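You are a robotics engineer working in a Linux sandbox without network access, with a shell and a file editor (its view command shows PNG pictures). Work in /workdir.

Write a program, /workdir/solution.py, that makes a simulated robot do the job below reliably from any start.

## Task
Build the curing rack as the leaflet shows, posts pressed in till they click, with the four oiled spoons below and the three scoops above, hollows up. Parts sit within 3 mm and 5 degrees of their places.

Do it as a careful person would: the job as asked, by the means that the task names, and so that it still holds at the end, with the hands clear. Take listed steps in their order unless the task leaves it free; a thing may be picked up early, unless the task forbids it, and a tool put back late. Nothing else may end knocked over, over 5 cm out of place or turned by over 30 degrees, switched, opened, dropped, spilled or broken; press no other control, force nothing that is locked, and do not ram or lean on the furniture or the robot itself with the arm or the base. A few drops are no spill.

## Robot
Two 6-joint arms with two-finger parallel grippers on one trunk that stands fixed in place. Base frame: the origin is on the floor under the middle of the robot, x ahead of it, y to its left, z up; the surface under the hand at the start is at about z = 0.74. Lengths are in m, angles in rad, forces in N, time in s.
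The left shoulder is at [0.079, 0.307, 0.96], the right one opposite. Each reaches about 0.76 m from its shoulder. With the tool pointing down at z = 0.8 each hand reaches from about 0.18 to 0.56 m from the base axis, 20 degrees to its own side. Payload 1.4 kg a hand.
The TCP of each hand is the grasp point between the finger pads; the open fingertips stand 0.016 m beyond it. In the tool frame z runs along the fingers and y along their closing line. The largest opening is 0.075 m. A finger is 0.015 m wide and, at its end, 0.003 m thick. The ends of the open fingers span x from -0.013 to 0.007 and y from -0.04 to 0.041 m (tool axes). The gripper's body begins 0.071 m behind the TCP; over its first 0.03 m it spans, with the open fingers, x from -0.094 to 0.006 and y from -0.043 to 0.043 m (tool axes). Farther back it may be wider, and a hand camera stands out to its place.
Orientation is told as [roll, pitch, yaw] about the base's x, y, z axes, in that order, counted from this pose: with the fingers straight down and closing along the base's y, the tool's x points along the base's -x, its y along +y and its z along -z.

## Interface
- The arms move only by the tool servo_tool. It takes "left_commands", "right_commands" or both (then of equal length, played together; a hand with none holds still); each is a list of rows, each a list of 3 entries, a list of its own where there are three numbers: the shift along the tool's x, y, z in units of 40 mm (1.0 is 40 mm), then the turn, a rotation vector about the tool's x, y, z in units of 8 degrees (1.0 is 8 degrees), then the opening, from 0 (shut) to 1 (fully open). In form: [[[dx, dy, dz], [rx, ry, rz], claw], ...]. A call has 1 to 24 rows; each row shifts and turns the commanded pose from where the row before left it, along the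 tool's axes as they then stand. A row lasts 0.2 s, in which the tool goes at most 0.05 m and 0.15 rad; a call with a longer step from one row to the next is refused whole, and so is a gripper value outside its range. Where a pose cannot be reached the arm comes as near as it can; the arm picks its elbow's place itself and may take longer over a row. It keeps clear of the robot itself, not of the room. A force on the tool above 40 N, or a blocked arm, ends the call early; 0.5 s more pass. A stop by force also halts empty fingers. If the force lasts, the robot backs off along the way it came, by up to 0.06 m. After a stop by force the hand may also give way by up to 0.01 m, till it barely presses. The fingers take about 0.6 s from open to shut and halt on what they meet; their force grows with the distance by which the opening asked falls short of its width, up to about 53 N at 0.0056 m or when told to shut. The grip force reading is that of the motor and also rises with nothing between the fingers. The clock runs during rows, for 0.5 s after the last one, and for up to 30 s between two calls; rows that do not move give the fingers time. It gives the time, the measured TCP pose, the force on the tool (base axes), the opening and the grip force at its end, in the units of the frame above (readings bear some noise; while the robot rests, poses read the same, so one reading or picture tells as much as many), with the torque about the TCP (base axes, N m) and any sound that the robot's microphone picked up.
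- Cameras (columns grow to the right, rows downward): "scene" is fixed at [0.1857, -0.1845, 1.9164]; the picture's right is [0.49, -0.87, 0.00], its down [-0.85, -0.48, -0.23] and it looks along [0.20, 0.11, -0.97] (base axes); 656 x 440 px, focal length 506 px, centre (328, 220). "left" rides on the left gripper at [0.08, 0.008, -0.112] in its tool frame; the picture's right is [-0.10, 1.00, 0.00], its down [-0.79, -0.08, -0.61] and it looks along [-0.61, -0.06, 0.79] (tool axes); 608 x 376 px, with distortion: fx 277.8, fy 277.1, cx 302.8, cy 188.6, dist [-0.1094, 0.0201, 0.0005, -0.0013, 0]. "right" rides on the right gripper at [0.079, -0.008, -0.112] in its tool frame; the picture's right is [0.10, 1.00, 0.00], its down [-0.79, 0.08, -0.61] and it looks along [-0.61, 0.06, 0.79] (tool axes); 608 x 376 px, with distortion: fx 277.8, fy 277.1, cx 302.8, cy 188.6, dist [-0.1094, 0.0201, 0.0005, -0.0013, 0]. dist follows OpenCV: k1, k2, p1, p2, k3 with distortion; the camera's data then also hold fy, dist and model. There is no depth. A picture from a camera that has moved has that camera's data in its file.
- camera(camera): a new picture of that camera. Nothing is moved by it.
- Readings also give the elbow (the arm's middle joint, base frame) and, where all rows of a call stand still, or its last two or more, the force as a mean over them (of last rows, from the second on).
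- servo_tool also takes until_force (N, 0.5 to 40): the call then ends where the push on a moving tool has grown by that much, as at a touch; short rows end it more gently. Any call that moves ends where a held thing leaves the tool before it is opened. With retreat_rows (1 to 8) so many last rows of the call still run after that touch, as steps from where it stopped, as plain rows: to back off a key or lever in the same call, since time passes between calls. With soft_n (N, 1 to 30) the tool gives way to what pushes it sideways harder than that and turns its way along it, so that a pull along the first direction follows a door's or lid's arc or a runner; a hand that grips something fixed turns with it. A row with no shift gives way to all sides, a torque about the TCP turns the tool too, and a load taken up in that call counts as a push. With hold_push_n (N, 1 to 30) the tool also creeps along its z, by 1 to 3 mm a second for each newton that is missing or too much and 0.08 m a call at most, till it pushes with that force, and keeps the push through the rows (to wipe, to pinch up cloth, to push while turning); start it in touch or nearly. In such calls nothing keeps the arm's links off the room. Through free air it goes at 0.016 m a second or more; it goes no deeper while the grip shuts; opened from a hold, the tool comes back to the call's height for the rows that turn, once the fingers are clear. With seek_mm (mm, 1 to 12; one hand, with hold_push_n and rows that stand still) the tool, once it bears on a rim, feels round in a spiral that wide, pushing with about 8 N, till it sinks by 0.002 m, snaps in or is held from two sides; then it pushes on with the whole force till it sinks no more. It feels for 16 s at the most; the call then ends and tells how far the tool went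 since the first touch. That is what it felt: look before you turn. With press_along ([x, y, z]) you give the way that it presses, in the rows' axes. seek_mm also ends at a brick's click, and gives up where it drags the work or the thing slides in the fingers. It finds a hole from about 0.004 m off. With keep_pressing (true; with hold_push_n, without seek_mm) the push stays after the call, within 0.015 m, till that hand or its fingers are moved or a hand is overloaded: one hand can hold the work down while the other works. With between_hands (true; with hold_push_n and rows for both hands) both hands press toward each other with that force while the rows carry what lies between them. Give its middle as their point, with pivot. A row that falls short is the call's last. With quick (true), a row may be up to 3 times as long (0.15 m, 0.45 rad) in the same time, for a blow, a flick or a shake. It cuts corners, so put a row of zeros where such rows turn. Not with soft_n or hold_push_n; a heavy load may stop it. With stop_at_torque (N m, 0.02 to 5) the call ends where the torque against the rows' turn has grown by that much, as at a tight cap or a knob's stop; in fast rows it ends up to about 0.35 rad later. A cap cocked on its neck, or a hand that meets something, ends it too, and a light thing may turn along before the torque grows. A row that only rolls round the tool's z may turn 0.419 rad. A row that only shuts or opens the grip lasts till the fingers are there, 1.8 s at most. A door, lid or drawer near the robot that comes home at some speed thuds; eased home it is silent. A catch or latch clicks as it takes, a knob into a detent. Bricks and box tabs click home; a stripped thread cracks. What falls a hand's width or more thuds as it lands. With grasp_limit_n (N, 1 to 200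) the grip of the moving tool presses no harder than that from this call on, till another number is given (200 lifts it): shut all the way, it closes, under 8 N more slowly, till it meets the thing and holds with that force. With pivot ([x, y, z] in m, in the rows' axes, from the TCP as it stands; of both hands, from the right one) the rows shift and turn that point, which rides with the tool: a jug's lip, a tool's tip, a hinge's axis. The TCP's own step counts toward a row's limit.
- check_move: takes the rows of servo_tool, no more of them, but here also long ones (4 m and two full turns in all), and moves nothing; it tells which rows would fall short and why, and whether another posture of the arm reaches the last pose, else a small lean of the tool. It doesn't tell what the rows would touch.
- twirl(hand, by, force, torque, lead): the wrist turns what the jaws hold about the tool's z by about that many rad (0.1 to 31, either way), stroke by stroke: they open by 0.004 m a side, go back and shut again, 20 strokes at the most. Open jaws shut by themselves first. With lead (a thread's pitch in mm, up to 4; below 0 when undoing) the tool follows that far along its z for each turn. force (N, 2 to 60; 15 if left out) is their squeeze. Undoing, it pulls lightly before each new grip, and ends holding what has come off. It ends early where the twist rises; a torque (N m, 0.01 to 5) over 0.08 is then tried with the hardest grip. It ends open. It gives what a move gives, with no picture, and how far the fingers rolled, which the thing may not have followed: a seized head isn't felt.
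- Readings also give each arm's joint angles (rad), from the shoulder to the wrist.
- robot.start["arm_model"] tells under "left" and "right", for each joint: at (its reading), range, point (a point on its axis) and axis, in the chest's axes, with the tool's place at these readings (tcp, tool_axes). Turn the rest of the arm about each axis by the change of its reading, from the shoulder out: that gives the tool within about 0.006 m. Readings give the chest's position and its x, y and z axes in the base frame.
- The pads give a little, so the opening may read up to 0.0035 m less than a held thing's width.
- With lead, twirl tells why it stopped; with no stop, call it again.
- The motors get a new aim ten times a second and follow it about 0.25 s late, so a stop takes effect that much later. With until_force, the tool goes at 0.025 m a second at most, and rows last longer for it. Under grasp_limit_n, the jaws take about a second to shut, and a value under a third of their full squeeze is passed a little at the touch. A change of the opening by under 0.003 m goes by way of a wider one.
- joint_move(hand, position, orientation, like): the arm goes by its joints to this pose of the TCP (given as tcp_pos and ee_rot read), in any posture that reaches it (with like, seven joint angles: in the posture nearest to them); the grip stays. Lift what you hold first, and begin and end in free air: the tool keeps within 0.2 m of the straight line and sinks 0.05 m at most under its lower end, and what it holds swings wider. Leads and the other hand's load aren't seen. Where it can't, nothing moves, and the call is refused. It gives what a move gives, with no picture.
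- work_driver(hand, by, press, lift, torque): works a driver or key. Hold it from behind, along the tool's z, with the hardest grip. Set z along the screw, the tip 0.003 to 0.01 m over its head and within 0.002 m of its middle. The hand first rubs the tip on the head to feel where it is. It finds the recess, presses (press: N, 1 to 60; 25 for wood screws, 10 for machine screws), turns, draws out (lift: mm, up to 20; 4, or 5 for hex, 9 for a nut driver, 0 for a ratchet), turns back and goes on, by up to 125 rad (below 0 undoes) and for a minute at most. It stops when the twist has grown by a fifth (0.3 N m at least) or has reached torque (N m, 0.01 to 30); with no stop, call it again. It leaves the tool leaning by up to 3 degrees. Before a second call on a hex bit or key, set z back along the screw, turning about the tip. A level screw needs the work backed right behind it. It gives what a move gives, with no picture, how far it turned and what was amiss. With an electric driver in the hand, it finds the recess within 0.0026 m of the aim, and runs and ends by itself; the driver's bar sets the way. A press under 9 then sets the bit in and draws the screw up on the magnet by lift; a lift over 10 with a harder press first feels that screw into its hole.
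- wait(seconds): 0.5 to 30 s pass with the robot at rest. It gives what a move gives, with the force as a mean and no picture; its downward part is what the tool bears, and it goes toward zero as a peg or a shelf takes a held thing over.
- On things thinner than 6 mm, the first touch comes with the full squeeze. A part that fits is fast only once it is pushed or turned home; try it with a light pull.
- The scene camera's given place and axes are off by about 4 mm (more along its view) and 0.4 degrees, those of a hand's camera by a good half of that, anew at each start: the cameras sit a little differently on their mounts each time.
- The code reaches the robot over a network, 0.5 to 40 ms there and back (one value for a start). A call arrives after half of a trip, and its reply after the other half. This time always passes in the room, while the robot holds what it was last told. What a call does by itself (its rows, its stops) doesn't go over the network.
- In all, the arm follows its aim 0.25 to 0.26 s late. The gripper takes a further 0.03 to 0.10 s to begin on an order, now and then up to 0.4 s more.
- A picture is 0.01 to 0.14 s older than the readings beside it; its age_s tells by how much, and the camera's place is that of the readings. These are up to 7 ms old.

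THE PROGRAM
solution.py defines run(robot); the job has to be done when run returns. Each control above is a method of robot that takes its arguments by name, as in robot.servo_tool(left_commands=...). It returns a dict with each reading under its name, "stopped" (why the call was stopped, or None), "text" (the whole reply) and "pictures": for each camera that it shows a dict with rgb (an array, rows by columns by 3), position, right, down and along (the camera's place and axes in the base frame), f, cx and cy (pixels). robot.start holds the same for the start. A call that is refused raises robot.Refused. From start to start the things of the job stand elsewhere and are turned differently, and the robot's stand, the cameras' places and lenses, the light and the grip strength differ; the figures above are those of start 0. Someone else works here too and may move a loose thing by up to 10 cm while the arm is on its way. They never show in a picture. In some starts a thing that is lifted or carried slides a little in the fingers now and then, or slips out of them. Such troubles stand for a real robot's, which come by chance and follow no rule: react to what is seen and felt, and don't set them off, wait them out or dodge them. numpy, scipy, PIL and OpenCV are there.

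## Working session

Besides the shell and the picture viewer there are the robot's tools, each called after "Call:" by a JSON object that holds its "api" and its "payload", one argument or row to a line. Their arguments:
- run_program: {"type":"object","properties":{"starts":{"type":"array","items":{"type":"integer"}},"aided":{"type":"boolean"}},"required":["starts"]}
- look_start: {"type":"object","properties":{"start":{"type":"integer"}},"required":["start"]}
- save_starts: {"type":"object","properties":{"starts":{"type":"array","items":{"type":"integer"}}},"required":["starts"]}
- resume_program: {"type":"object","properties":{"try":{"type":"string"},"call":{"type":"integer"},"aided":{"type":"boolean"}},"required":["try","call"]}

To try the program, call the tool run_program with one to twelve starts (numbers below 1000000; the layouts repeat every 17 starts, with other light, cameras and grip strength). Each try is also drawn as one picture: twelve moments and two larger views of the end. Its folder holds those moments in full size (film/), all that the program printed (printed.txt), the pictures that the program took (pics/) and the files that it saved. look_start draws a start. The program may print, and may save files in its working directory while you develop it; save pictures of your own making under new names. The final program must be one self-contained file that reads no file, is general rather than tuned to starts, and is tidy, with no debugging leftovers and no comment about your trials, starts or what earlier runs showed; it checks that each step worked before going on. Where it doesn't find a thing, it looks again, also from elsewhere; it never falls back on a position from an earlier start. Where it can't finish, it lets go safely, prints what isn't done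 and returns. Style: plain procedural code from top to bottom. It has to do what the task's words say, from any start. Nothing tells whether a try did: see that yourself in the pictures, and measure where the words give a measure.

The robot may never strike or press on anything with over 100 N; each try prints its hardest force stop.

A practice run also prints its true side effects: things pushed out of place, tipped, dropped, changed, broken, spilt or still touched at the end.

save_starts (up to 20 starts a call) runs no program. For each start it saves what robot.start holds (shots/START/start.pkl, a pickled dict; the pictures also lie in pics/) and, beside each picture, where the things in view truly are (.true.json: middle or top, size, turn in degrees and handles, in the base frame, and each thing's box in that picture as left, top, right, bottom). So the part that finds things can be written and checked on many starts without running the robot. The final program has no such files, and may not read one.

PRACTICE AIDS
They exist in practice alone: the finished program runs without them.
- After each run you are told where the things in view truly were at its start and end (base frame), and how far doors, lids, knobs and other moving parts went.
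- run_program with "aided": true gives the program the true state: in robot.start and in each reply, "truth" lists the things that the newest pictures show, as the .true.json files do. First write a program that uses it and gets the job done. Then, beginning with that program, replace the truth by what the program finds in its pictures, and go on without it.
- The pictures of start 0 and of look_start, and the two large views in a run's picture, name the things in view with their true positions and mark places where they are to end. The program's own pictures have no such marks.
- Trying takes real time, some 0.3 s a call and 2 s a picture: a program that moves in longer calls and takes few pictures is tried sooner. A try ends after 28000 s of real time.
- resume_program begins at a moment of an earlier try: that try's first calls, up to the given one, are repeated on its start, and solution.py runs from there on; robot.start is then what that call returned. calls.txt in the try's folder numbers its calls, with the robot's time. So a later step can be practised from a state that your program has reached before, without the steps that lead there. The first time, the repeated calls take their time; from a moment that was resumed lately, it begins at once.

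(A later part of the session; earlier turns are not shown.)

```bash
cd /workdir; ls; wc -c src/*; cat build.sh; cat src/10_head* src/20_shapes*
```

```text
build.sh
dev
pics
runs
shots
solution.py
src
start0
v
  5870 src/10_head.py
  7131 src/20_shapes.py
  7335 src/30_estimate.py
 15413 src/40_fit.py
 19543 src/50_find.py
 17317 src/55_plan.py
  9643 src/60_move.py
  9228 src/70_watch.py
 11912 src/80_handle.py
  3529 src/90_run.py
106921 total
#!/bin/sh
# final: ./build.sh ; development: ./build.sh hook.py
cd /workdir; cat src/[0-9]*.py > dev/sol.py; cp dev/sol.py solution.py; [ -n "$1" ] && cat dev/$1 >> solution.py; true
"""Builds the curing rack: posts, spoon combs, spoons, spacers, scoop combs, scoops.

Lengths are in mm and the table top is z = 0. The outlines of the known parts are fitted to
the pictures of the hand cameras. One Gaussian estimate holds the poses of all things together
with the errors of both arms, so every picture also calibrates the arm that took it. Each part
is carried to its place with a grasp that is planned against this estimate; where no single
grasp will do, the part is put down on the way and gripped anew, also by the other hand.
"""
import cv2
import numpy as np
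from scipy.linalg import block_diag
from scipy.ndimage import distance_transform_edt
from scipy.optimize import linear_sum_assignment
from scipy.spatial import ConvexHull
from scipy.spatial.transform import Rotation

DEG = np.pi / 180
TABLE_HEIGHT = 740.0
SIDE = {"left": 1, "right": -1}
OTHER = {"left": "right", "right": "left"}


# ---------------------------------------------------------------- poses

def turn(axis, angle):
    """Poses (one for each angle) turned about the x, y or z axis."""
    angle = np.asarray(angle, float)
    result = np.tile(np.eye(4), angle.shape + (1, 1))
    i, j = (axis + 1) % 3, (axis + 2) % 3
    result[..., i, i] = result[..., j, j] = np.cos(angle)
    result[..., j, i] = np.sin(angle)
    result[..., i, j] = -np.sin(angle)
    return result


def shift(x=0.0, y=0.0, z=0.0):
    offset = np.stack(np.broadcast_arrays(x, y, z), -1)
    result = np.tile(np.eye(4), offset.shape[:-1] + (1, 1))
    result[..., :3, 3] = offset
    return result


def inverse(pose):
    result = pose.copy()
    result[..., :3, :3] = np.swapaxes(pose[..., :3, :3], -1, -2)
    result[..., :3, 3:] = -result[..., :3, :3] @ pose[..., :3, 3:]
    return result


def apply(pose, points):
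    return points @ np.swapaxes(pose[..., :3, :3], -1, -2) + pose[..., None, :3, 3]


def motion(twist):
    """The pose for a shift and a rotation vector."""
    result = shift(*twist[:3])
    result[:3, :3] = cv2.Rodrigues(np.array(twist[3:], float))[0]
    return result


def twist_of(pose):
    return np.r_[pose[:3, 3], Rotation.from_matrix(pose[:3, :3]).as_rotvec()]


def adjoint(pose):
    """Expresses small motions of the frame at pose in the frame that pose is given in."""
    result = np.zeros((6, 6))
    result[:3, :3] = result[3:, 3:] = pose[:3, :3]
    x, y, z = pose[:3, 3]
    result[:3, 3:] = np.array([[0, -z, y], [z, 0, -x], [-y, x, 0]]) @ pose[:3, :3]
    return result


def length(vectors):
    return np.sqrt(np.einsum("...i,...i", vectors, vectors))


def unit(vectors):
    return vectors / (length(vectors)[..., None] + 1e-12)


def grid(*axes):
    """All combinations of the values, as one array for each axis."""
    return [a.ravel() for a in np.meshgrid(*axes, indexing="ij")]


def aim(x, y, z, yaw=0.0, tilt=0.0):
    """A tool pose: fingers down, leant forward by tilt and then turned by yaw (degrees)."""
    return shift(x, y, z) @ turn(2, yaw * DEG) @ turn(1, np.pi - tilt * DEG)


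# ---------------------------------------------------------------- the arms

JOINT_AXES = (2, 1, 1, 1, 0, 2)
LINKS = shift(*np.array([[20, 0, 0], [0, 0, 264], [-60, 0, 245], [0, 0, 74], [0, 0, 0],
                         [44, 0, 166.3]]).T)
JOINT_LOW = np.array([-2.583, -1.535, 0.45, -1.535, -1.535, -2.059])
JOINT_HIGH = np.array([2.583, 2.059, 3.054, 1.535, 1.535, 2.059])
LINK_WEIGHTS = 9.81 * np.array([0.15, 1.47, 0.98, 0.46, 0.35, 0.75])
LINK_CENTRES = np.array([[0, 0, 0], [0, 0, 130], [-50, 0, 120], [0, 0, 50], [0, 0, 20], [0, 0, 60]])
SAG = np.array([0, 0.04, 0.04, 0.33, 0.5, 0]) * DEG
BACKLASH = np.array([0, 0.04, 0, 0.1, 0.07, 0]) * DEG


def joint_frames(base, angles):
    """The frames of the six joints and then of the tool."""
    frames = []
    for i, axis in enumerate(JOINT_AXES):
        frames.append(base @ turn(axis, angles[..., i]))
        base = frames[-1] @ LINKS[i]
    return frames + [base]


def joint_angles(base, tool):
    """The joint angles for tool poses, and how far (rad) they keep inside their ranges."""
    wrist = inverse(base) @ tool @ inverse(LINKS[5])
    swing = np.arctan2(wrist[..., 1, 3], wrist[..., 0, 3])
    wrist = turn(2, -swing) @ wrist
    lean = -np.arcsin(np.clip(wrist[..., 1, 2], -1, 1))
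    pitch = np.arctan2(wrist[..., 0, 2], wrist[..., 2, 2]) % (2 * np.pi)
    rest = turn(0, -lean) @ turn(1, -pitch) @ wrist
    roll = np.arctan2(rest[..., 1, 0], rest[..., 0, 0])
    out = wrist[..., 0, 3] - 20 - 74 * np.sin(pitch)
    up = wrist[..., 2, 3] - 74 * np.cos(pitch)
    upper, fore, crook = 264, np.hypot(60, 245), np.arctan2(60, 245)
    cosine = (out ** 2 + up ** 2 - upper ** 2 - fore ** 2) / (2 * upper * fore)
    bend = np.arccos(np.clip(cosine, -1, 1))
    lift = np.arctan2(out, up) - np.arctan2(fore * np.sin(bend), upper + fore * np.cos(bend))
    angles = np.stack([swing, lift, bend + crook, pitch - lift - bend - crook, lean, roll], -1)
    slack = np.minimum(angles - JOINT_LOW, JOINT_HIGH - angles).min(-1)
    return angles, slack - np.maximum(cosine - 1, 0)


def joint_loads(angles):
    """The torques (N m) with which gravity turns the joints."""
    frames = joint_frames(np.eye(4), angles)
    centres = np.array([apply(f, c[None])[0] for f, c in zip(frames, LINK_CENTRES)])
    torques = np.zeros(6)
    for i, axis in enumerate(JOINT_AXES):
        x, y, _ = LINK_WEIGHTS[i:] @ (centres[i:] - frames[i][:3, 3])
        torques[i] = frames[i][:3, axis] @ [-y, x, 0]
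    return torques / 1000


def droop(angles):
    """How far gravity bends each joint beyond its reading."""
    loads = joint_loads(angles)
    return SAG * loads + BACKLASH * np.tanh(loads / 0.05)


def levers(frames, point):
    """How each joint moves a point that rides on the tool."""
    return np.array([np.cross(f[:3, axis], point - f[:3, 3]) for f, axis in zip(frames, JOINT_AXES)])


# ---------------------------------------------------------------- shapes

TABLE, OAK, BEECH, DOWEL, PALE, HOLLOW, DARK, HOLE, BLACK, PAPER, STEEL, UNSEEN = range(12)


def block(low, high):
    return np.stack(grid(*zip(low, high)), -1).astype(float)


def oval(x, y, z, a, b, count=20):
    angle = np.arange(count) * 2 * np.pi / count
    return np.stack([x + a * np.cos(angle), y + b * np.sin(angle), np.full(count, z)], -1)


def lathe(profile):
    return np.vstack([oval(0, 0, z, r, r, 16) for z, r in profile])


def solid(material, parts, holes=(), lining=HOLE, smooth=False, boxes=None, seams=()):
    """A shape made of convex parts; holes are (x, y, z, a, b) ovals on its level faces."""
    planes, starts, edges = [], [], []
    for corners in parts:
        hull = ConvexHull(corners)
        starts.append(sum(map(len, planes)))
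        planes.append(np.unique(hull.equations.round(5), axis=0))
        face, k = np.nonzero(hull.neighbors > np.arange(len(hull.neighbors))[:, None])
        a = corners[hull.simplices[face, (k + 1) % 3]]
        b = corners[hull.simplices[face, (k + 2) % 3]]
        n, m = hull.equations[face, :3], hull.equations[hull.neighbors[face, k], :3]
        seam = np.isin(a[:, 0], seams) & (a[:, 0] == b[:, 0])
        bend = (n * m).sum(1)
        edges.append(np.c_[a, b, n, m, bend < 0.8][(bend < 0.99999) & ~seam])
    middle = np.vstack(parts)[:, 2].mean()
    for hole in holes:
        rim = oval(*hole, 32)
        normal = np.tile([0, 0, np.sign(hole[2] - middle)], (len(rim), 1))
        edges.append(np.c_[rim, np.roll(rim, 1, 0), normal, normal, np.ones(len(rim))])
    edges = np.vstack(edges)
    along = edges[:, 3:6] - edges[:, :3]
    count = np.ceil(length(along) / 2).astype(int)
    index = np.repeat(np.arange(len(edges)), count)
    share = np.concatenate([(np.arange(n) + 0.5) / n for n in count])
    corners = np.vstack(parts)
    boxes = np.array(boxes or [(p.min(0), p.max(0)) for p in parts], float)
    planes, starts = np.vstack(planes).astype(np.float32), np.array(starts)
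    scatter = np.random.default_rng(0).uniform(corners.min(0), corners.max(0), (800, 3))
    inside = np.maximum.reduceat(scatter @ planes[:, :3].T + planes[:, 3], starts, 1).min(1) < -0.4
    return dict(material=material, lining=lining, smooth=smooth, holes=holes, corners=corners,
                planes=planes, starts=starts, low=corners.min(0), high=corners.max(0),
                parts=parts, boxes=boxes, inside=scatter[inside][:100],
                points=edges[index, :3] + share[:, None] * along[index],
                tangents=unit(along)[index], spans=(length(along) / count)[index],
                normals=edges[index, 6:12].reshape(-1, 2, 3), sharp=edges[index, 12] > 0)


def board_shape():
    rim = np.vstack([oval(x, y, z, 8, 8, 16) for x in (-134, 134) for y in (-67, 67) for z in (0, 18)])
    return solid(OAK, [rim], [(u, v, 18, 5.4, 5.4) for u, v in POST_SPOTS])


def comb_shape(notches, top, bottom):
    feet = [-137.5] + [u + s * bottom for u in notches for s in (-1, 1)] + [137.5]
    crowns = [-137.5] + [u + s * top for u in notches for s in (-1, 1)] + [137.5]
    teeth = [np.array([(x, y, z) for z, ends in ((14, feet), (22, crowns))
                       for x in ends[i:i + 2] for y in (-11, 11)], float)
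             for i in range(0, len(feet), 2)]
    holes = [(u, 0, z, 6.7, 6.7) for u in (-122, 122) for z in (0, 22)]
    return solid(BEECH, [block((-137.5, -11, 0), (137.5, 11, 14))] + teeth, holes,
                 boxes=[((-137.5, -11, 0), (137.5, 11, 22))])


def carved_shape(sections, bowl, hollow, squareness):
    """Handle sections are (x, y, half width, bottom, top), bowl slices (x, y, z, a, b)."""
    circle = oval(0, 0, 0, 1, 1, 16)[:, :2].round(6)
    across, up = (np.sign(circle) * abs(circle) ** squareness).T
    rings = [np.c_[np.full(16, x), y + w * across, (high + low + (high - low) * up) / 2]
             for x, y, w, low, high in sections]
    parts = [np.vstack(rings[:4])] + [np.vstack(pair) for pair in zip(rings[3:], rings[4:])]
    parts.append(np.vstack([oval(*level, 24) for level in bowl]))
    return solid(PALE, parts, [hollow], HOLLOW, True, seams=[s[0] for s in sections[3:]])


def rest_shape(gauge):
    rails = [block((-135, y - 7, 0), (135, y + 7, 13.5)) for y in (-gauge / 2, gauge / 2)]
    ties = [block((x - 7, 7 - gauge / 2, 0), (x + 7, gauge / 2 - 7, 5)) for x in (-125, 125)]
    return solid(DARK, rails + ties)


def finger_shape(levels, side):
    """Levels are (z, front x, back x, inner y, outer y) in the tool's axes, for the shut hand."""
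    slices = [block((front, inner, z), (back, outer, z)) * [1, side, 1]
              for z, front, back, inner, outer in levels]
    return solid(STEEL, [np.vstack(pair) for pair in zip(slices, slices[1:])])


POST_SPOTS = [(-122, 39), (122, 39), (-122, -39), (122, -39)]
SPOON_SPOTS = (-75, -25, 25, 75)
SCOOP_SPOTS = (-66, 0, 66)
BOARD_TOP = 18
POST_LENGTH = 98
POST_SEAT = 6
POST_TRAVEL = 3
HOLDER_FLOOR = 6
FINGER = [(15.4, -4.2, 5.9, 0.1, 2.4), (11.3, -7.4, 6.9, 0, 3), (3.3, -14.8, 6.9, 0, 4.5),
          (-8.7, -25.1, 6.9, 0.45, 6.4), (-22.7, -35.3, 6.9, 1.1, 11.2), (-35.7, -46.1, 6.9, 1.7, 16.9),
          (-48.7, -76, 6.9, 3, 22.3), (-60, -92, 6.9, 3.5, 27)]
SPOON = ([(-86, 0.1, 3, 3.3, 9.1), (-84, 0.1, 6.4, 1.5, 10.4), (-78, -0.1, 8.9, 0.4, 10.2),
          (-50, -1.1, 7.7, 0.4, 10), (-15, -0.7, 6, 1, 9.4), (15, 0.5, 4.3, 1, 11.3),
          (24, 0.8, 7.2, 0.4, 11.9), (36, 1, 14.9, 1.5, 11.9)],
         [(57, 0, 0, 17, 9.9), (56.8, 0, 4, 22.8, 14.7), (57.1, 0.1, 8, 26.5, 18.6), (56.9, 0.3, 12, 28.8, 20.5)],
         (56.5, 0.45, 12, 24.7, 16.6), 0.56)
SCOOP = ([(-56.8, -0.2, 5.6, 2.3, 11.7), (-55, -0.4, 7.6, 0.4, 12.1), (-50, -0.6, 9.5, 0.1, 12),
          (-35, -0.8, 9.2, 0.1, 12.2), (-22, -0.7, 7.9, 0.1, 14.2), (-10, -0.4, 6.7, 0.1, 18.1),
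          (-1, -0.2, 8.4, 0.1, 19.8), (10, 0.1, 17.2, 1, 19.9)],
         [(30, 0, 0, 14, 12.5), (29.6, 0, 6, 20.8, 17), (29.9, 0, 13, 24.8, 21.8), (29.9, 0.2, 20, 27.1, 24.7)],
         (29.7, 0.1, 20, 22.7, 20.1), 0.46)
SHAPES = {
    "board": board_shape(),
    "post": solid(DOWEL, [lathe([(0, 3.5), (1.5, 5), (12, 5)]), lathe([(12, 6), (91, 6), (94.6, 5.35), (98, 3)])],
                  smooth=True),
    "spacer": solid(DARK, [lathe([(0, 12), (26, 12)])], [(0, 0, z, 6.7, 6.7) for z in (0, 26)], BLACK, True),
    "spoon bowl comb": comb_shape(SPOON_SPOTS, 22.5, 12.5),
    "spoon handle comb": comb_shape(SPOON_SPOTS, 11.5, 8.5),
    "scoop bowl comb": comb_shape(SCOOP_SPOTS, 22.5, 12.5),
    "scoop handle comb": comb_shape(SCOOP_SPOTS, 13.7, 10.7),
    "spoon": carved_shape(*SPOON),
    "scoop": carved_shape(*SCOOP),
    "spoon rest": rest_shape(107),
    "scoop rest": rest_shape(71),
    "holder": solid(DARK, [block((-100, -20, 0), (100, 20, 18))]),
    "leaflet": solid(PAPER, [block((-210, 0, -1), (210, 300, 0))], boxes=[((-215, -5, -150), (215, 305, 2))]),
    "finger+": finger_shape(FINGER, 1),
    "finger-": finger_shape(FINGER, -1),
    "palm": solid(UNSEEN, [block((-95, -70, -100), (9, 70, -57))], boxes=[((-95, -50, -260), (105, 50, -57))]),
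}
```

```bash
cd /workdir; cat src/55_plan*
```

```text
# ---------------------------------------------------------------- planning
#
# Arms and what they carry are covered with balls (x, y, z, radius), other things with boxes.

def finger_balls():
    levels = np.array(FINGER)[::-1]
    balls = []
    for z in (14.1, 9, 4, -2, -9, -17, -26, -36, -47, -58):
        front, back, inner, outer = [np.interp(z, levels[:, 0], column) for column in levels[:, 1:].T]
        radius = (outer - inner) / 2
        count = int((back - front - 2 * radius) / max(7, 1.4 * radius)) + 2
        balls += [(x, inner + radius, z, radius) for x in np.linspace(front + radius, back - radius, count)]
    return np.array(balls)


def thing_balls(kind):
    shape = SHAPES[kind]
    cells = np.unique((shape["points"] // 9).astype(int), axis=0, return_index=True)[1]
    return np.c_[shape["points"][cells], np.ones(len(cells))]


FINGER_BALLS = finger_balls()
BODY_BALLS = np.array([(x, y, z, 15) for x in (-82, -57, -31, -6) for y in (-31, -10, 10, 31) for z in (-74, -92)]
                      + [(-44, 0, -115, 35), (-44, 0, -145, 37), (-44, 0, -170, 42), (85, 0, -119, 25),
                         (60, 0, -128, 16), (35, 0, -132, 16), (10, 0, -132, 16)], float)
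FOREARM_BALLS = np.array([(-60, 0, z, 42) for z in (65, 125, 185, 245)], float)
LOAD_BALLS = {kind: thing_balls(kind) for kind in STOCK}
AMPLE = 30.0
REGRIP_COST = 12
STEADY_ELBOW = 1.0


def room(state, points, radii, ignore):
    """How far balls keep from things and obstacles, and how far they keep above table and board."""
    flat, radii = points.reshape(-1, 3), np.broadcast_to(radii, points.shape[:-1]).ravel()
    field = state["field"]
    cells = np.clip(((flat - np.r_[MAP_CORNER, 0]) / FIELD_CELL + 0.5).astype(int), 0, np.array(field.shape) - 1)
    gap, floor = field[tuple(cells.T)] - radii, flat[:, 2] - radii
    columns, reach = np.ascontiguousarray(flat.T), radii + AMPLE
    for thing in state["things"]:
        if any(thing is other or thing["parent"] is other for other in ignore):
            continue
        pose, boxes = world_pose(thing), SHAPES[thing["kind"]]["boxes"]
        corners = apply(pose, block(boxes[:, 0].min(0), boxes[:, 1].max(0)))
        near = np.flatnonzero(columns[2] - reach < corners[:, 2].max())
        for axis in (1, 0):
            values = columns[axis, near]
            near = near[(values + reach[near] > corners[:, axis].min()) & (values - reach[near] < corners[:, axis].max())]
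        if thing["kind"] == "board":
            over = depth_in("board", pose, flat[near] * [1, 1, 0] + [0, 0, 9]) < radii[near] + 3
            floor[near] -= BOARD_TOP * over
        elif len(near):
            gap[near] = np.minimum(gap[near], depth_in(thing["kind"], pose, flat[near]) - radii[near])
    return np.minimum(gap, AMPLE).reshape(points.shape[:-1]).min(-1), floor.reshape(points.shape[:-1]).min(-1)


def clearance(state, tool, angles, opening, ignore=(), load=None):
    """The room that an arm has in each of the postures (true angles), with its load if one is given."""
    frames = joint_frames(true_base(tool), angles)
    finger = FINGER_BALLS + [0, opening / 2, 0, 0]
    groups = [(frames[6], np.vstack([finger, finger * [1, -1, 1, 1], BODY_BALLS])), (frames[2], FOREARM_BALLS)]
    if load is not None:
        groups.append((frames[6] @ load["pose"], LOAD_BALLS[load["kind"]]))
    points = np.concatenate([apply(frame, balls[:, :3]) for frame, balls in groups], -2)
    return room(state, points, np.concatenate([balls[:, 3] for _, balls in groups]), (tool,) + tuple(ignore))


def reach_for(tool, poses):
    """True joint angles for tool poses, and their slack; the elbow's counts less as the arm straightens."""
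    angles, slack = joint_angles(true_base(tool), poses)
    readings = angles - tool["errors"][:6]
    inside = np.minimum((readings - JOINT_LOW) * [1, 1, 0.4, 1, 1, 1], JOINT_HIGH - readings).min(-1)
    return angles, np.where(slack < -0.03, slack, inside)


def strain(tool, poses, rise):
    """The cost of standing at tool poses and of rising from there; infinite where out of reach."""
    angles, slack = reach_for(tool, poses)
    slack = np.minimum(slack, reach_for(tool, shift(z=rise) @ poses)[1] + 0.02)
    cost = 60 * np.maximum(0.25 - slack, 0) ** 2 + 4 * (1 + poses[..., 2, 2]) + 0.1 * angles[..., 5] ** 2
    for place in tool["barred"]:
        cost = cost + 40 * (length(poses[..., :3, 3] - place) < 50)
    return angles, np.where(slack > 0.05, cost, np.inf)


def rate(state, tool, poses, rise, opening, ignore=(), sunk=0.0):
    """The cost of tool poses with their strain and the room that they leave once the other arm is parked."""
    angles, cost = strain(tool, poses, rise)
    ignore += (state["tools"][OTHER[tool["hand"]]],)
    flat = cost.reshape(-1)
    usable = np.flatnonzero(flat < np.inf)
    for i in range(0, len(usable), 400):
        chunk = usable[i:i + 400]
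        gap, floor = clearance(state, tool, angles.reshape(-1, 6)[chunk], opening, ignore)
        flat[chunk] += np.where((gap > 1.2) & (floor > 0.3 - sunk), 0.2 * np.maximum(7 - gap, 0) ** 2, np.inf)
    return flat.reshape(cost.shape)


def closing_width(kind, pose, nearest):
    """The opening at which the fingers meet a thing, of their length from tool z = nearest on."""
    levels = np.array(FINGER)[::-1]
    x, y, z = apply(inverse(pose), SHAPES[kind]["points"]).T
    front, back, inner = [np.interp(z, levels[:, 0], column) for column in levels[:, 1:4].T]
    between = (x > front) & (x < back) & (z > nearest) & (z < levels[-1, 0])
    return 2 * (abs(y) - inner)[between].max(initial=0)


def grip_table(kind):
    """The ways to hold a kind of thing: tool poses in its axes, with costs, widths and symmetries."""
    tilts, yaws, spins = (-25, -12, 0, 10, 20, 30, 38, 45), (0,), (0, 180)
    if kind == "post":
        tilts, spins = (-10, 0, 10, 20, 30, 40, 50, 65, 80, 95), range(0, 360, 15)
        pinches = [(0, z, None, cost) for z, cost in ((45, 2), (62, 0.5), (76, 0), (88, 0.5))]
    elif kind == "spacer":
        pinches, spins = [(0, 14, 3, 0), (0, 18, 10, 1.5)], range(0, 360, 15)
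    elif kind in COMBS:
        pinches = [(x, 9, 2, (x / 35) ** 2) for x in range(-100, 101, 20)]
    else:
        places, middle = {"spoon": ((-72, -56, -40, -25, -12, -1, 5, 11), 5), "scoop": ((-45, -35, -26, -18, -11), -10)}[kind]
        pinches = [(x, 6, tip, cost + ((x - middle) / 28) ** 2) for x in places for tip, cost in ((-3, 0), (1.3, 1))]
        yaws, spins = (0, 180), (0,)
    grips = []
    for x, z, tip, cost in pinches:
        for yaw, tilt in zip(*grid(yaws, tilts)):
            depth = 10 if tip is None else (z - tip - 5 * abs(np.sin(tilt * DEG))) / np.cos(tilt * DEG)
            pose = aim(x, 0, z, yaw, tilt) @ shift(-1, 0, depth - FINGER[0][0])
            width = closing_width(kind, pose, 3)
            if closing_width(kind, pose, -60) < width + 1.5:
                grips.append((pose, shift(x, 0, z), cost, max(width, 19 * (kind in CARVED))))
    poses, centres, costs, widths = map(np.array, zip(*grips))
    return dict(poses=poses, centres=centres, costs=costs, widths=widths, spins=turn(2, np.array(spins) * DEG))


GRIPS = {kind: grip_table(kind) for kind in ("post", "spacer", "spoon", "scoop") + COMBS}
SQUARE = [(0, 0, 8, 0), (0, 0, 5, 2)]
SKEWED = {"comb": [(0, r, 8, 5 + (r / 6) ** 2) for r in (-18, -10, 10, 18)],
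          "carved": [(0, r, 8, 4 + (r / 18) ** 2) for r in (-45, -30, -15, 15, 30, 45)]
          + [(y, 0, 8 + abs(y) / 3, 6 + (y / 14) ** 2) for y in (-42, -30, -17, 17, 30, 42)]}


def pick_choices(state, hand, thing, skewed):
    """For each way to hold a thing: the cost of picking it up, and the best approach to it.

    An approach may be skewed (yaw, roll, room beside the fingers, cost): the fingers turn the thing square.
    """
    kind, pose = thing["kind"], world_pose(thing)
    grips, tool = GRIPS[kind], state["tools"][hand]
    family = "comb" if kind in COMBS else "carved" if SHAPES[kind]["material"] == PALE else None
    best, picks = np.full(len(grips["costs"]), np.inf), [None] * len(grips["costs"])
    for yaw, roll, spare, extra in SQUARE + skewed * SKEWED.get(family, []):
        opening = grips["widths"].max() + 2 * spare
        skew = grips["centres"] @ turn(2, yaw * DEG) @ turn(0, roll * DEG) @ inverse(grips["centres"])
        poses = pose @ grips["spins"] @ (skew @ grips["poses"])[:, None]
        poses = shift(z=abs(poses[..., 2, 1]) * opening / 2 * (roll != 0)) @ poses
        costs = rate(state, tool, poses, 60, opening) + (grips["costs"] + extra)[:, None]
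        for i in np.flatnonzero(costs.min(1) < best):
            spin = costs[i].argmin()
            best[i] = costs[i, spin]
            picks[i] = dict(hand=hand, thing=thing, grip=inverse(pose) @ poses[i, spin], spin=grips["spins"][spin],
                            pinch=grips["centres"][i, :3, 3], opening=opening, width=grips["widths"][i],
                            skewed=bool(yaw or roll))
    return best + state["random"].uniform(0, 3 * thing["failures"], len(best)), picks


def put_poses(kind, goal, grips):
    """The tool poses, for each grip and each symmetry, that leave a thing at goal."""
    return goal[..., None, None, :, :] @ GRIPS[kind]["spins"] @ grips[:, None]


def put_costs(state, hand, thing, goal, grips, sunk=0.0):
    """For each grip and symmetry the cost of putting a thing at a goal."""
    kind, tool = thing["kind"], state["tools"][hand]
    poses = put_poses(kind, goal_pose(goal), grips)
    costs = rate(state, tool, poses, goal["entry"] + 15, GRIPS[kind]["widths"].max() + 7, (thing,), sunk)
    angles = reach_for(tool, poses)[0]
    if goal["parent"]:
        costs = costs + 60 * np.maximum(STEADY_ELBOW - angles[..., 2], 0) ** 2
    if goal.get("press"):
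        frames = joint_frames(true_base(tool), angles)
        for joint in (3, 4):
            arm = goal_pose(goal)[:3, 3] - frames[joint][..., :3, 3]
            costs = costs + (np.cross(frames[joint][..., :3, JOINT_AXES[joint]], arm)[..., 2] / 50) ** 2
    return costs


def goal_pose(goal):
    return goal["pose"] if goal["parent"] is None else world_pose(goal["parent"]) @ goal["pose"]


def table_spots(state, thing):
    """Goals on the table at which a thing has room around it."""
    kind = thing["kind"]
    turns = {"spacer": [0], "post": [0], "spoon": range(0, 360, 30), "scoop": range(0, 360, 30)}.get(kind, range(0, 180, 15))
    x, y, yaw = grid(np.arange(230, 560, 25), np.arange(-400, 401, 30), turns)
    poses = shift(x, y) @ turn(2, yaw * DEG)
    points = apply(poses, block(SHAPES[kind]["low"], SHAPES[kind]["high"]))
    cells = np.clip(((points[..., :2] - MAP_CORNER) / FIELD_CELL[0]).astype(int), 0, np.array(state["table"].shape) - 1)
    poses = poses[(state["table"][cells[..., 0], cells[..., 1]] > 15).all(1)]
    for stride in (8, 1):
        balls = LOAD_BALLS[kind][::stride]
        gap, floor = room(state, apply(poses, balls[:, :3]), 14.0, (thing,) + tuple(state["tools"].values()))
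        poses = poses[(gap > 0) & (floor > balls[:, 2].min() - 14.5)]
    return [dict(kind=kind, parent=None, pose=pose, entry=0, threaded=False) for pose in poses]


def free_spots(state, thing, goal):
    """Goals at which a thing can be left for a while: a post in a hole, a comb also between the posts."""
    kind, board = thing["kind"], state["board"]
    if kind == "post":
        spots = [dict(goal, pose=shift(u, v, POST_SEAT), press=False) for u, v in POST_SPOTS]
        return [spot for spot in spots if occupant(state, spot, 15) is None]
    spots = table_spots(state, thing)
    if kind in COMBS and not any(t["parent"] is board for t in things_of(state, "spoon")):
        spots += [dict(goal, pose=shift(u, 0, BOARD_TOP), entry=25, threaded=False) for u in (-50, 0, 50)]
    return spots


def occupant(state, goal, within):
    """The thing of a goal's kind that stands about there, if any."""
    for thing in things_of(state, goal["kind"]):
        if length(world_pose(thing)[:3, 3] - goal_pose(goal)[:3, 3]) < within and not in_hand(thing):
            return thing
    return None


def plan_stopover(state, thing, goal, ways):
    """The best place to put a thing down so that a new grip reaches its goal.

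    Ways are (hand, grips, their costs) for the first leg. Gives (cost, way, grip's index, spot).
    """
    kind, grips = thing["kind"], GRIPS[thing["kind"]]
    last = {hand: put_costs(state, hand, thing, goal, grips["poses"]).min(1) + grips["costs"] for hand in SIDE}
    spots = free_spots(state, thing, goal)
    spots = [spots[i] for i in state["random"].permutation(len(spots))[:500]]

    def shortlist(grip_poses, costs, count):
        chosen = np.argsort(costs)[:count]
        chosen = chosen[costs[chosen] < np.inf]
        return grip_poses[chosen], costs[chosen], chosen

    def rough(hand, grip_poses, costs):
        grip_poses, costs, _ = shortlist(grip_poses, costs, 60 // len(grips["spins"]) + 2)
        poses = put_poses(kind, np.array([goal_pose(spot) for spot in spots]), grip_poses)
        return (strain(state["tools"][hand], poses, 40)[1] + costs[:, None]).min((1, 2), initial=np.inf)

    def fine(hand, spot, grip_poses, costs, sunk):
        grip_poses, costs, chosen = shortlist(grip_poses, costs, 60)
        if not len(chosen):
            return np.inf, None
        costs = costs + put_costs(state, hand, thing, spot, grip_poses, sunk).min(1)
        return costs.min(), chosen[costs.argmin()]

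    if not spots:
        return np.inf, None, None, None
    if spots[0]["entry"] == 0:
        tips = apply(grips["poses"], FINGER_BALLS[:3, :3])[..., 2].min(1)
        last = {hand: np.where(tips > 1, costs, np.inf) for hand, costs in last.items()}
        ways = [(hand, poses, np.where((len(poses) == 1) | (apply(poses, FINGER_BALLS[:3, :3])[..., 2].min(1) > 1),
                                       costs, np.inf)) for hand, poses, costs in ways]
    guess = np.min([rough(*way) for way in ways], 0) + np.min([rough(h, grips["poses"], last[h]) for h in SIDE], 0)
    best = (np.inf, None, None, None)
    for count, i in enumerate(np.argsort(guess)[:40]):
        if guess[i] >= best[0] or count > 10 and best[0] < np.inf:
            break
        onward = min(fine(hand, dict(spots[i], entry=50), grips["poses"], last[hand], 0)[0] for hand in SIDE)
        for way in ways * int(onward < best[0]):
            cost, index = fine(way[0], spots[i], way[1], way[2], 4 * (len(way[1]) == 1))
            if cost + onward < best[0]:
                best = (cost + onward, way, index, spots[i])
    return best


def plan_fetch(state, things, goals):
    """Chooses a thing for the first goal, with an eye on the later ones, and how to pick it up."""
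    kind, grips = goals[0]["kind"], GRIPS[goals[0]["kind"]]
    puts = [{hand: put_costs(state, hand, things[0], goal, grips["poses"]).min(1) for hand in SIDE} for goal in goals]
    choices, direct = [], np.zeros((len(goals), len(things)))
    for j, thing in enumerate(things):
        for skewed in (False, True):
            picks = {hand: pick_choices(state, hand, thing, skewed) for hand in SIDE}
            easiest = min(picks[hand][0].min() for hand in SIDE)
            if easiest < 8:
                break
        choices.append(picks)
        direct[:, j] = [min(min((picks[hand][0] + put[hand]).min() for hand in SIDE), easiest + 25, 1e3) for put in puts]
    rows, columns = linear_sum_assignment(direct)
    for j in sorted(range(len(things)), key=lambda j: (j not in columns[rows == 0], direct[0, j])):
        picks = choices[j]
        cost, hand = min(((picks[hand][0] + puts[0][hand]).min(), hand) for hand in SIDE)
        choice = picks[hand][1][(picks[hand][0] + puts[0][hand]).argmin()]
        if cost > REGRIP_COST + 4 and direct[0, j] < 1e3:
            detour, way, index, _ = plan_stopover(state, things[j], goals[0],
                                                  [(hand, grips["poses"], picks[hand][0]) for hand in SIDE])
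            if detour + REGRIP_COST < cost:
                return dict(picks[way[0]][1][index], cost=detour, direct=False)
        if cost < np.inf:
            return dict(choice, cost=cost, direct=True)
    return None


def job_steps(board):
    """The leaflet's steps as lists of goals. Entry is the height over its place at which a part engages."""
    def goals(kind, poses, entry):
        return [dict(kind=kind, parent=board, pose=pose, entry=entry, press=kind == "post",
                     threaded=kind not in CARVED)
                for pose in poses]

    post_top, lengthwise = POST_SEAT + POST_LENGTH, turn(2, 90 * DEG)
    spots = sorted(POST_SPOTS, key=lambda spot: spot[0])
    return [goals("post", [shift(u, v, POST_SEAT) for u, v in spots], BOARD_TOP - POST_SEAT),
            goals("spoon bowl comb", [shift(0, 39, 18)], post_top - 18),
            goals("spoon handle comb", [shift(0, -39, 18)], post_top - 18),
            goals("spoon", [shift(u, -17.5, 32) @ lengthwise for u in SPOON_SPOTS[::-1]], 9),
            goals("spacer", [shift(u, v, 40) for u, v in spots], post_top - 40),
            goals("scoop bowl comb", [shift(0, 39, 66)], post_top - 66),
            goals("scoop handle comb", [shift(0, -39, 66)], post_top - 66),
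            goals("scoop", [shift(u, 9.5, 80) @ lengthwise for u in SCOOP_SPOTS[::-1]], 9)]
```

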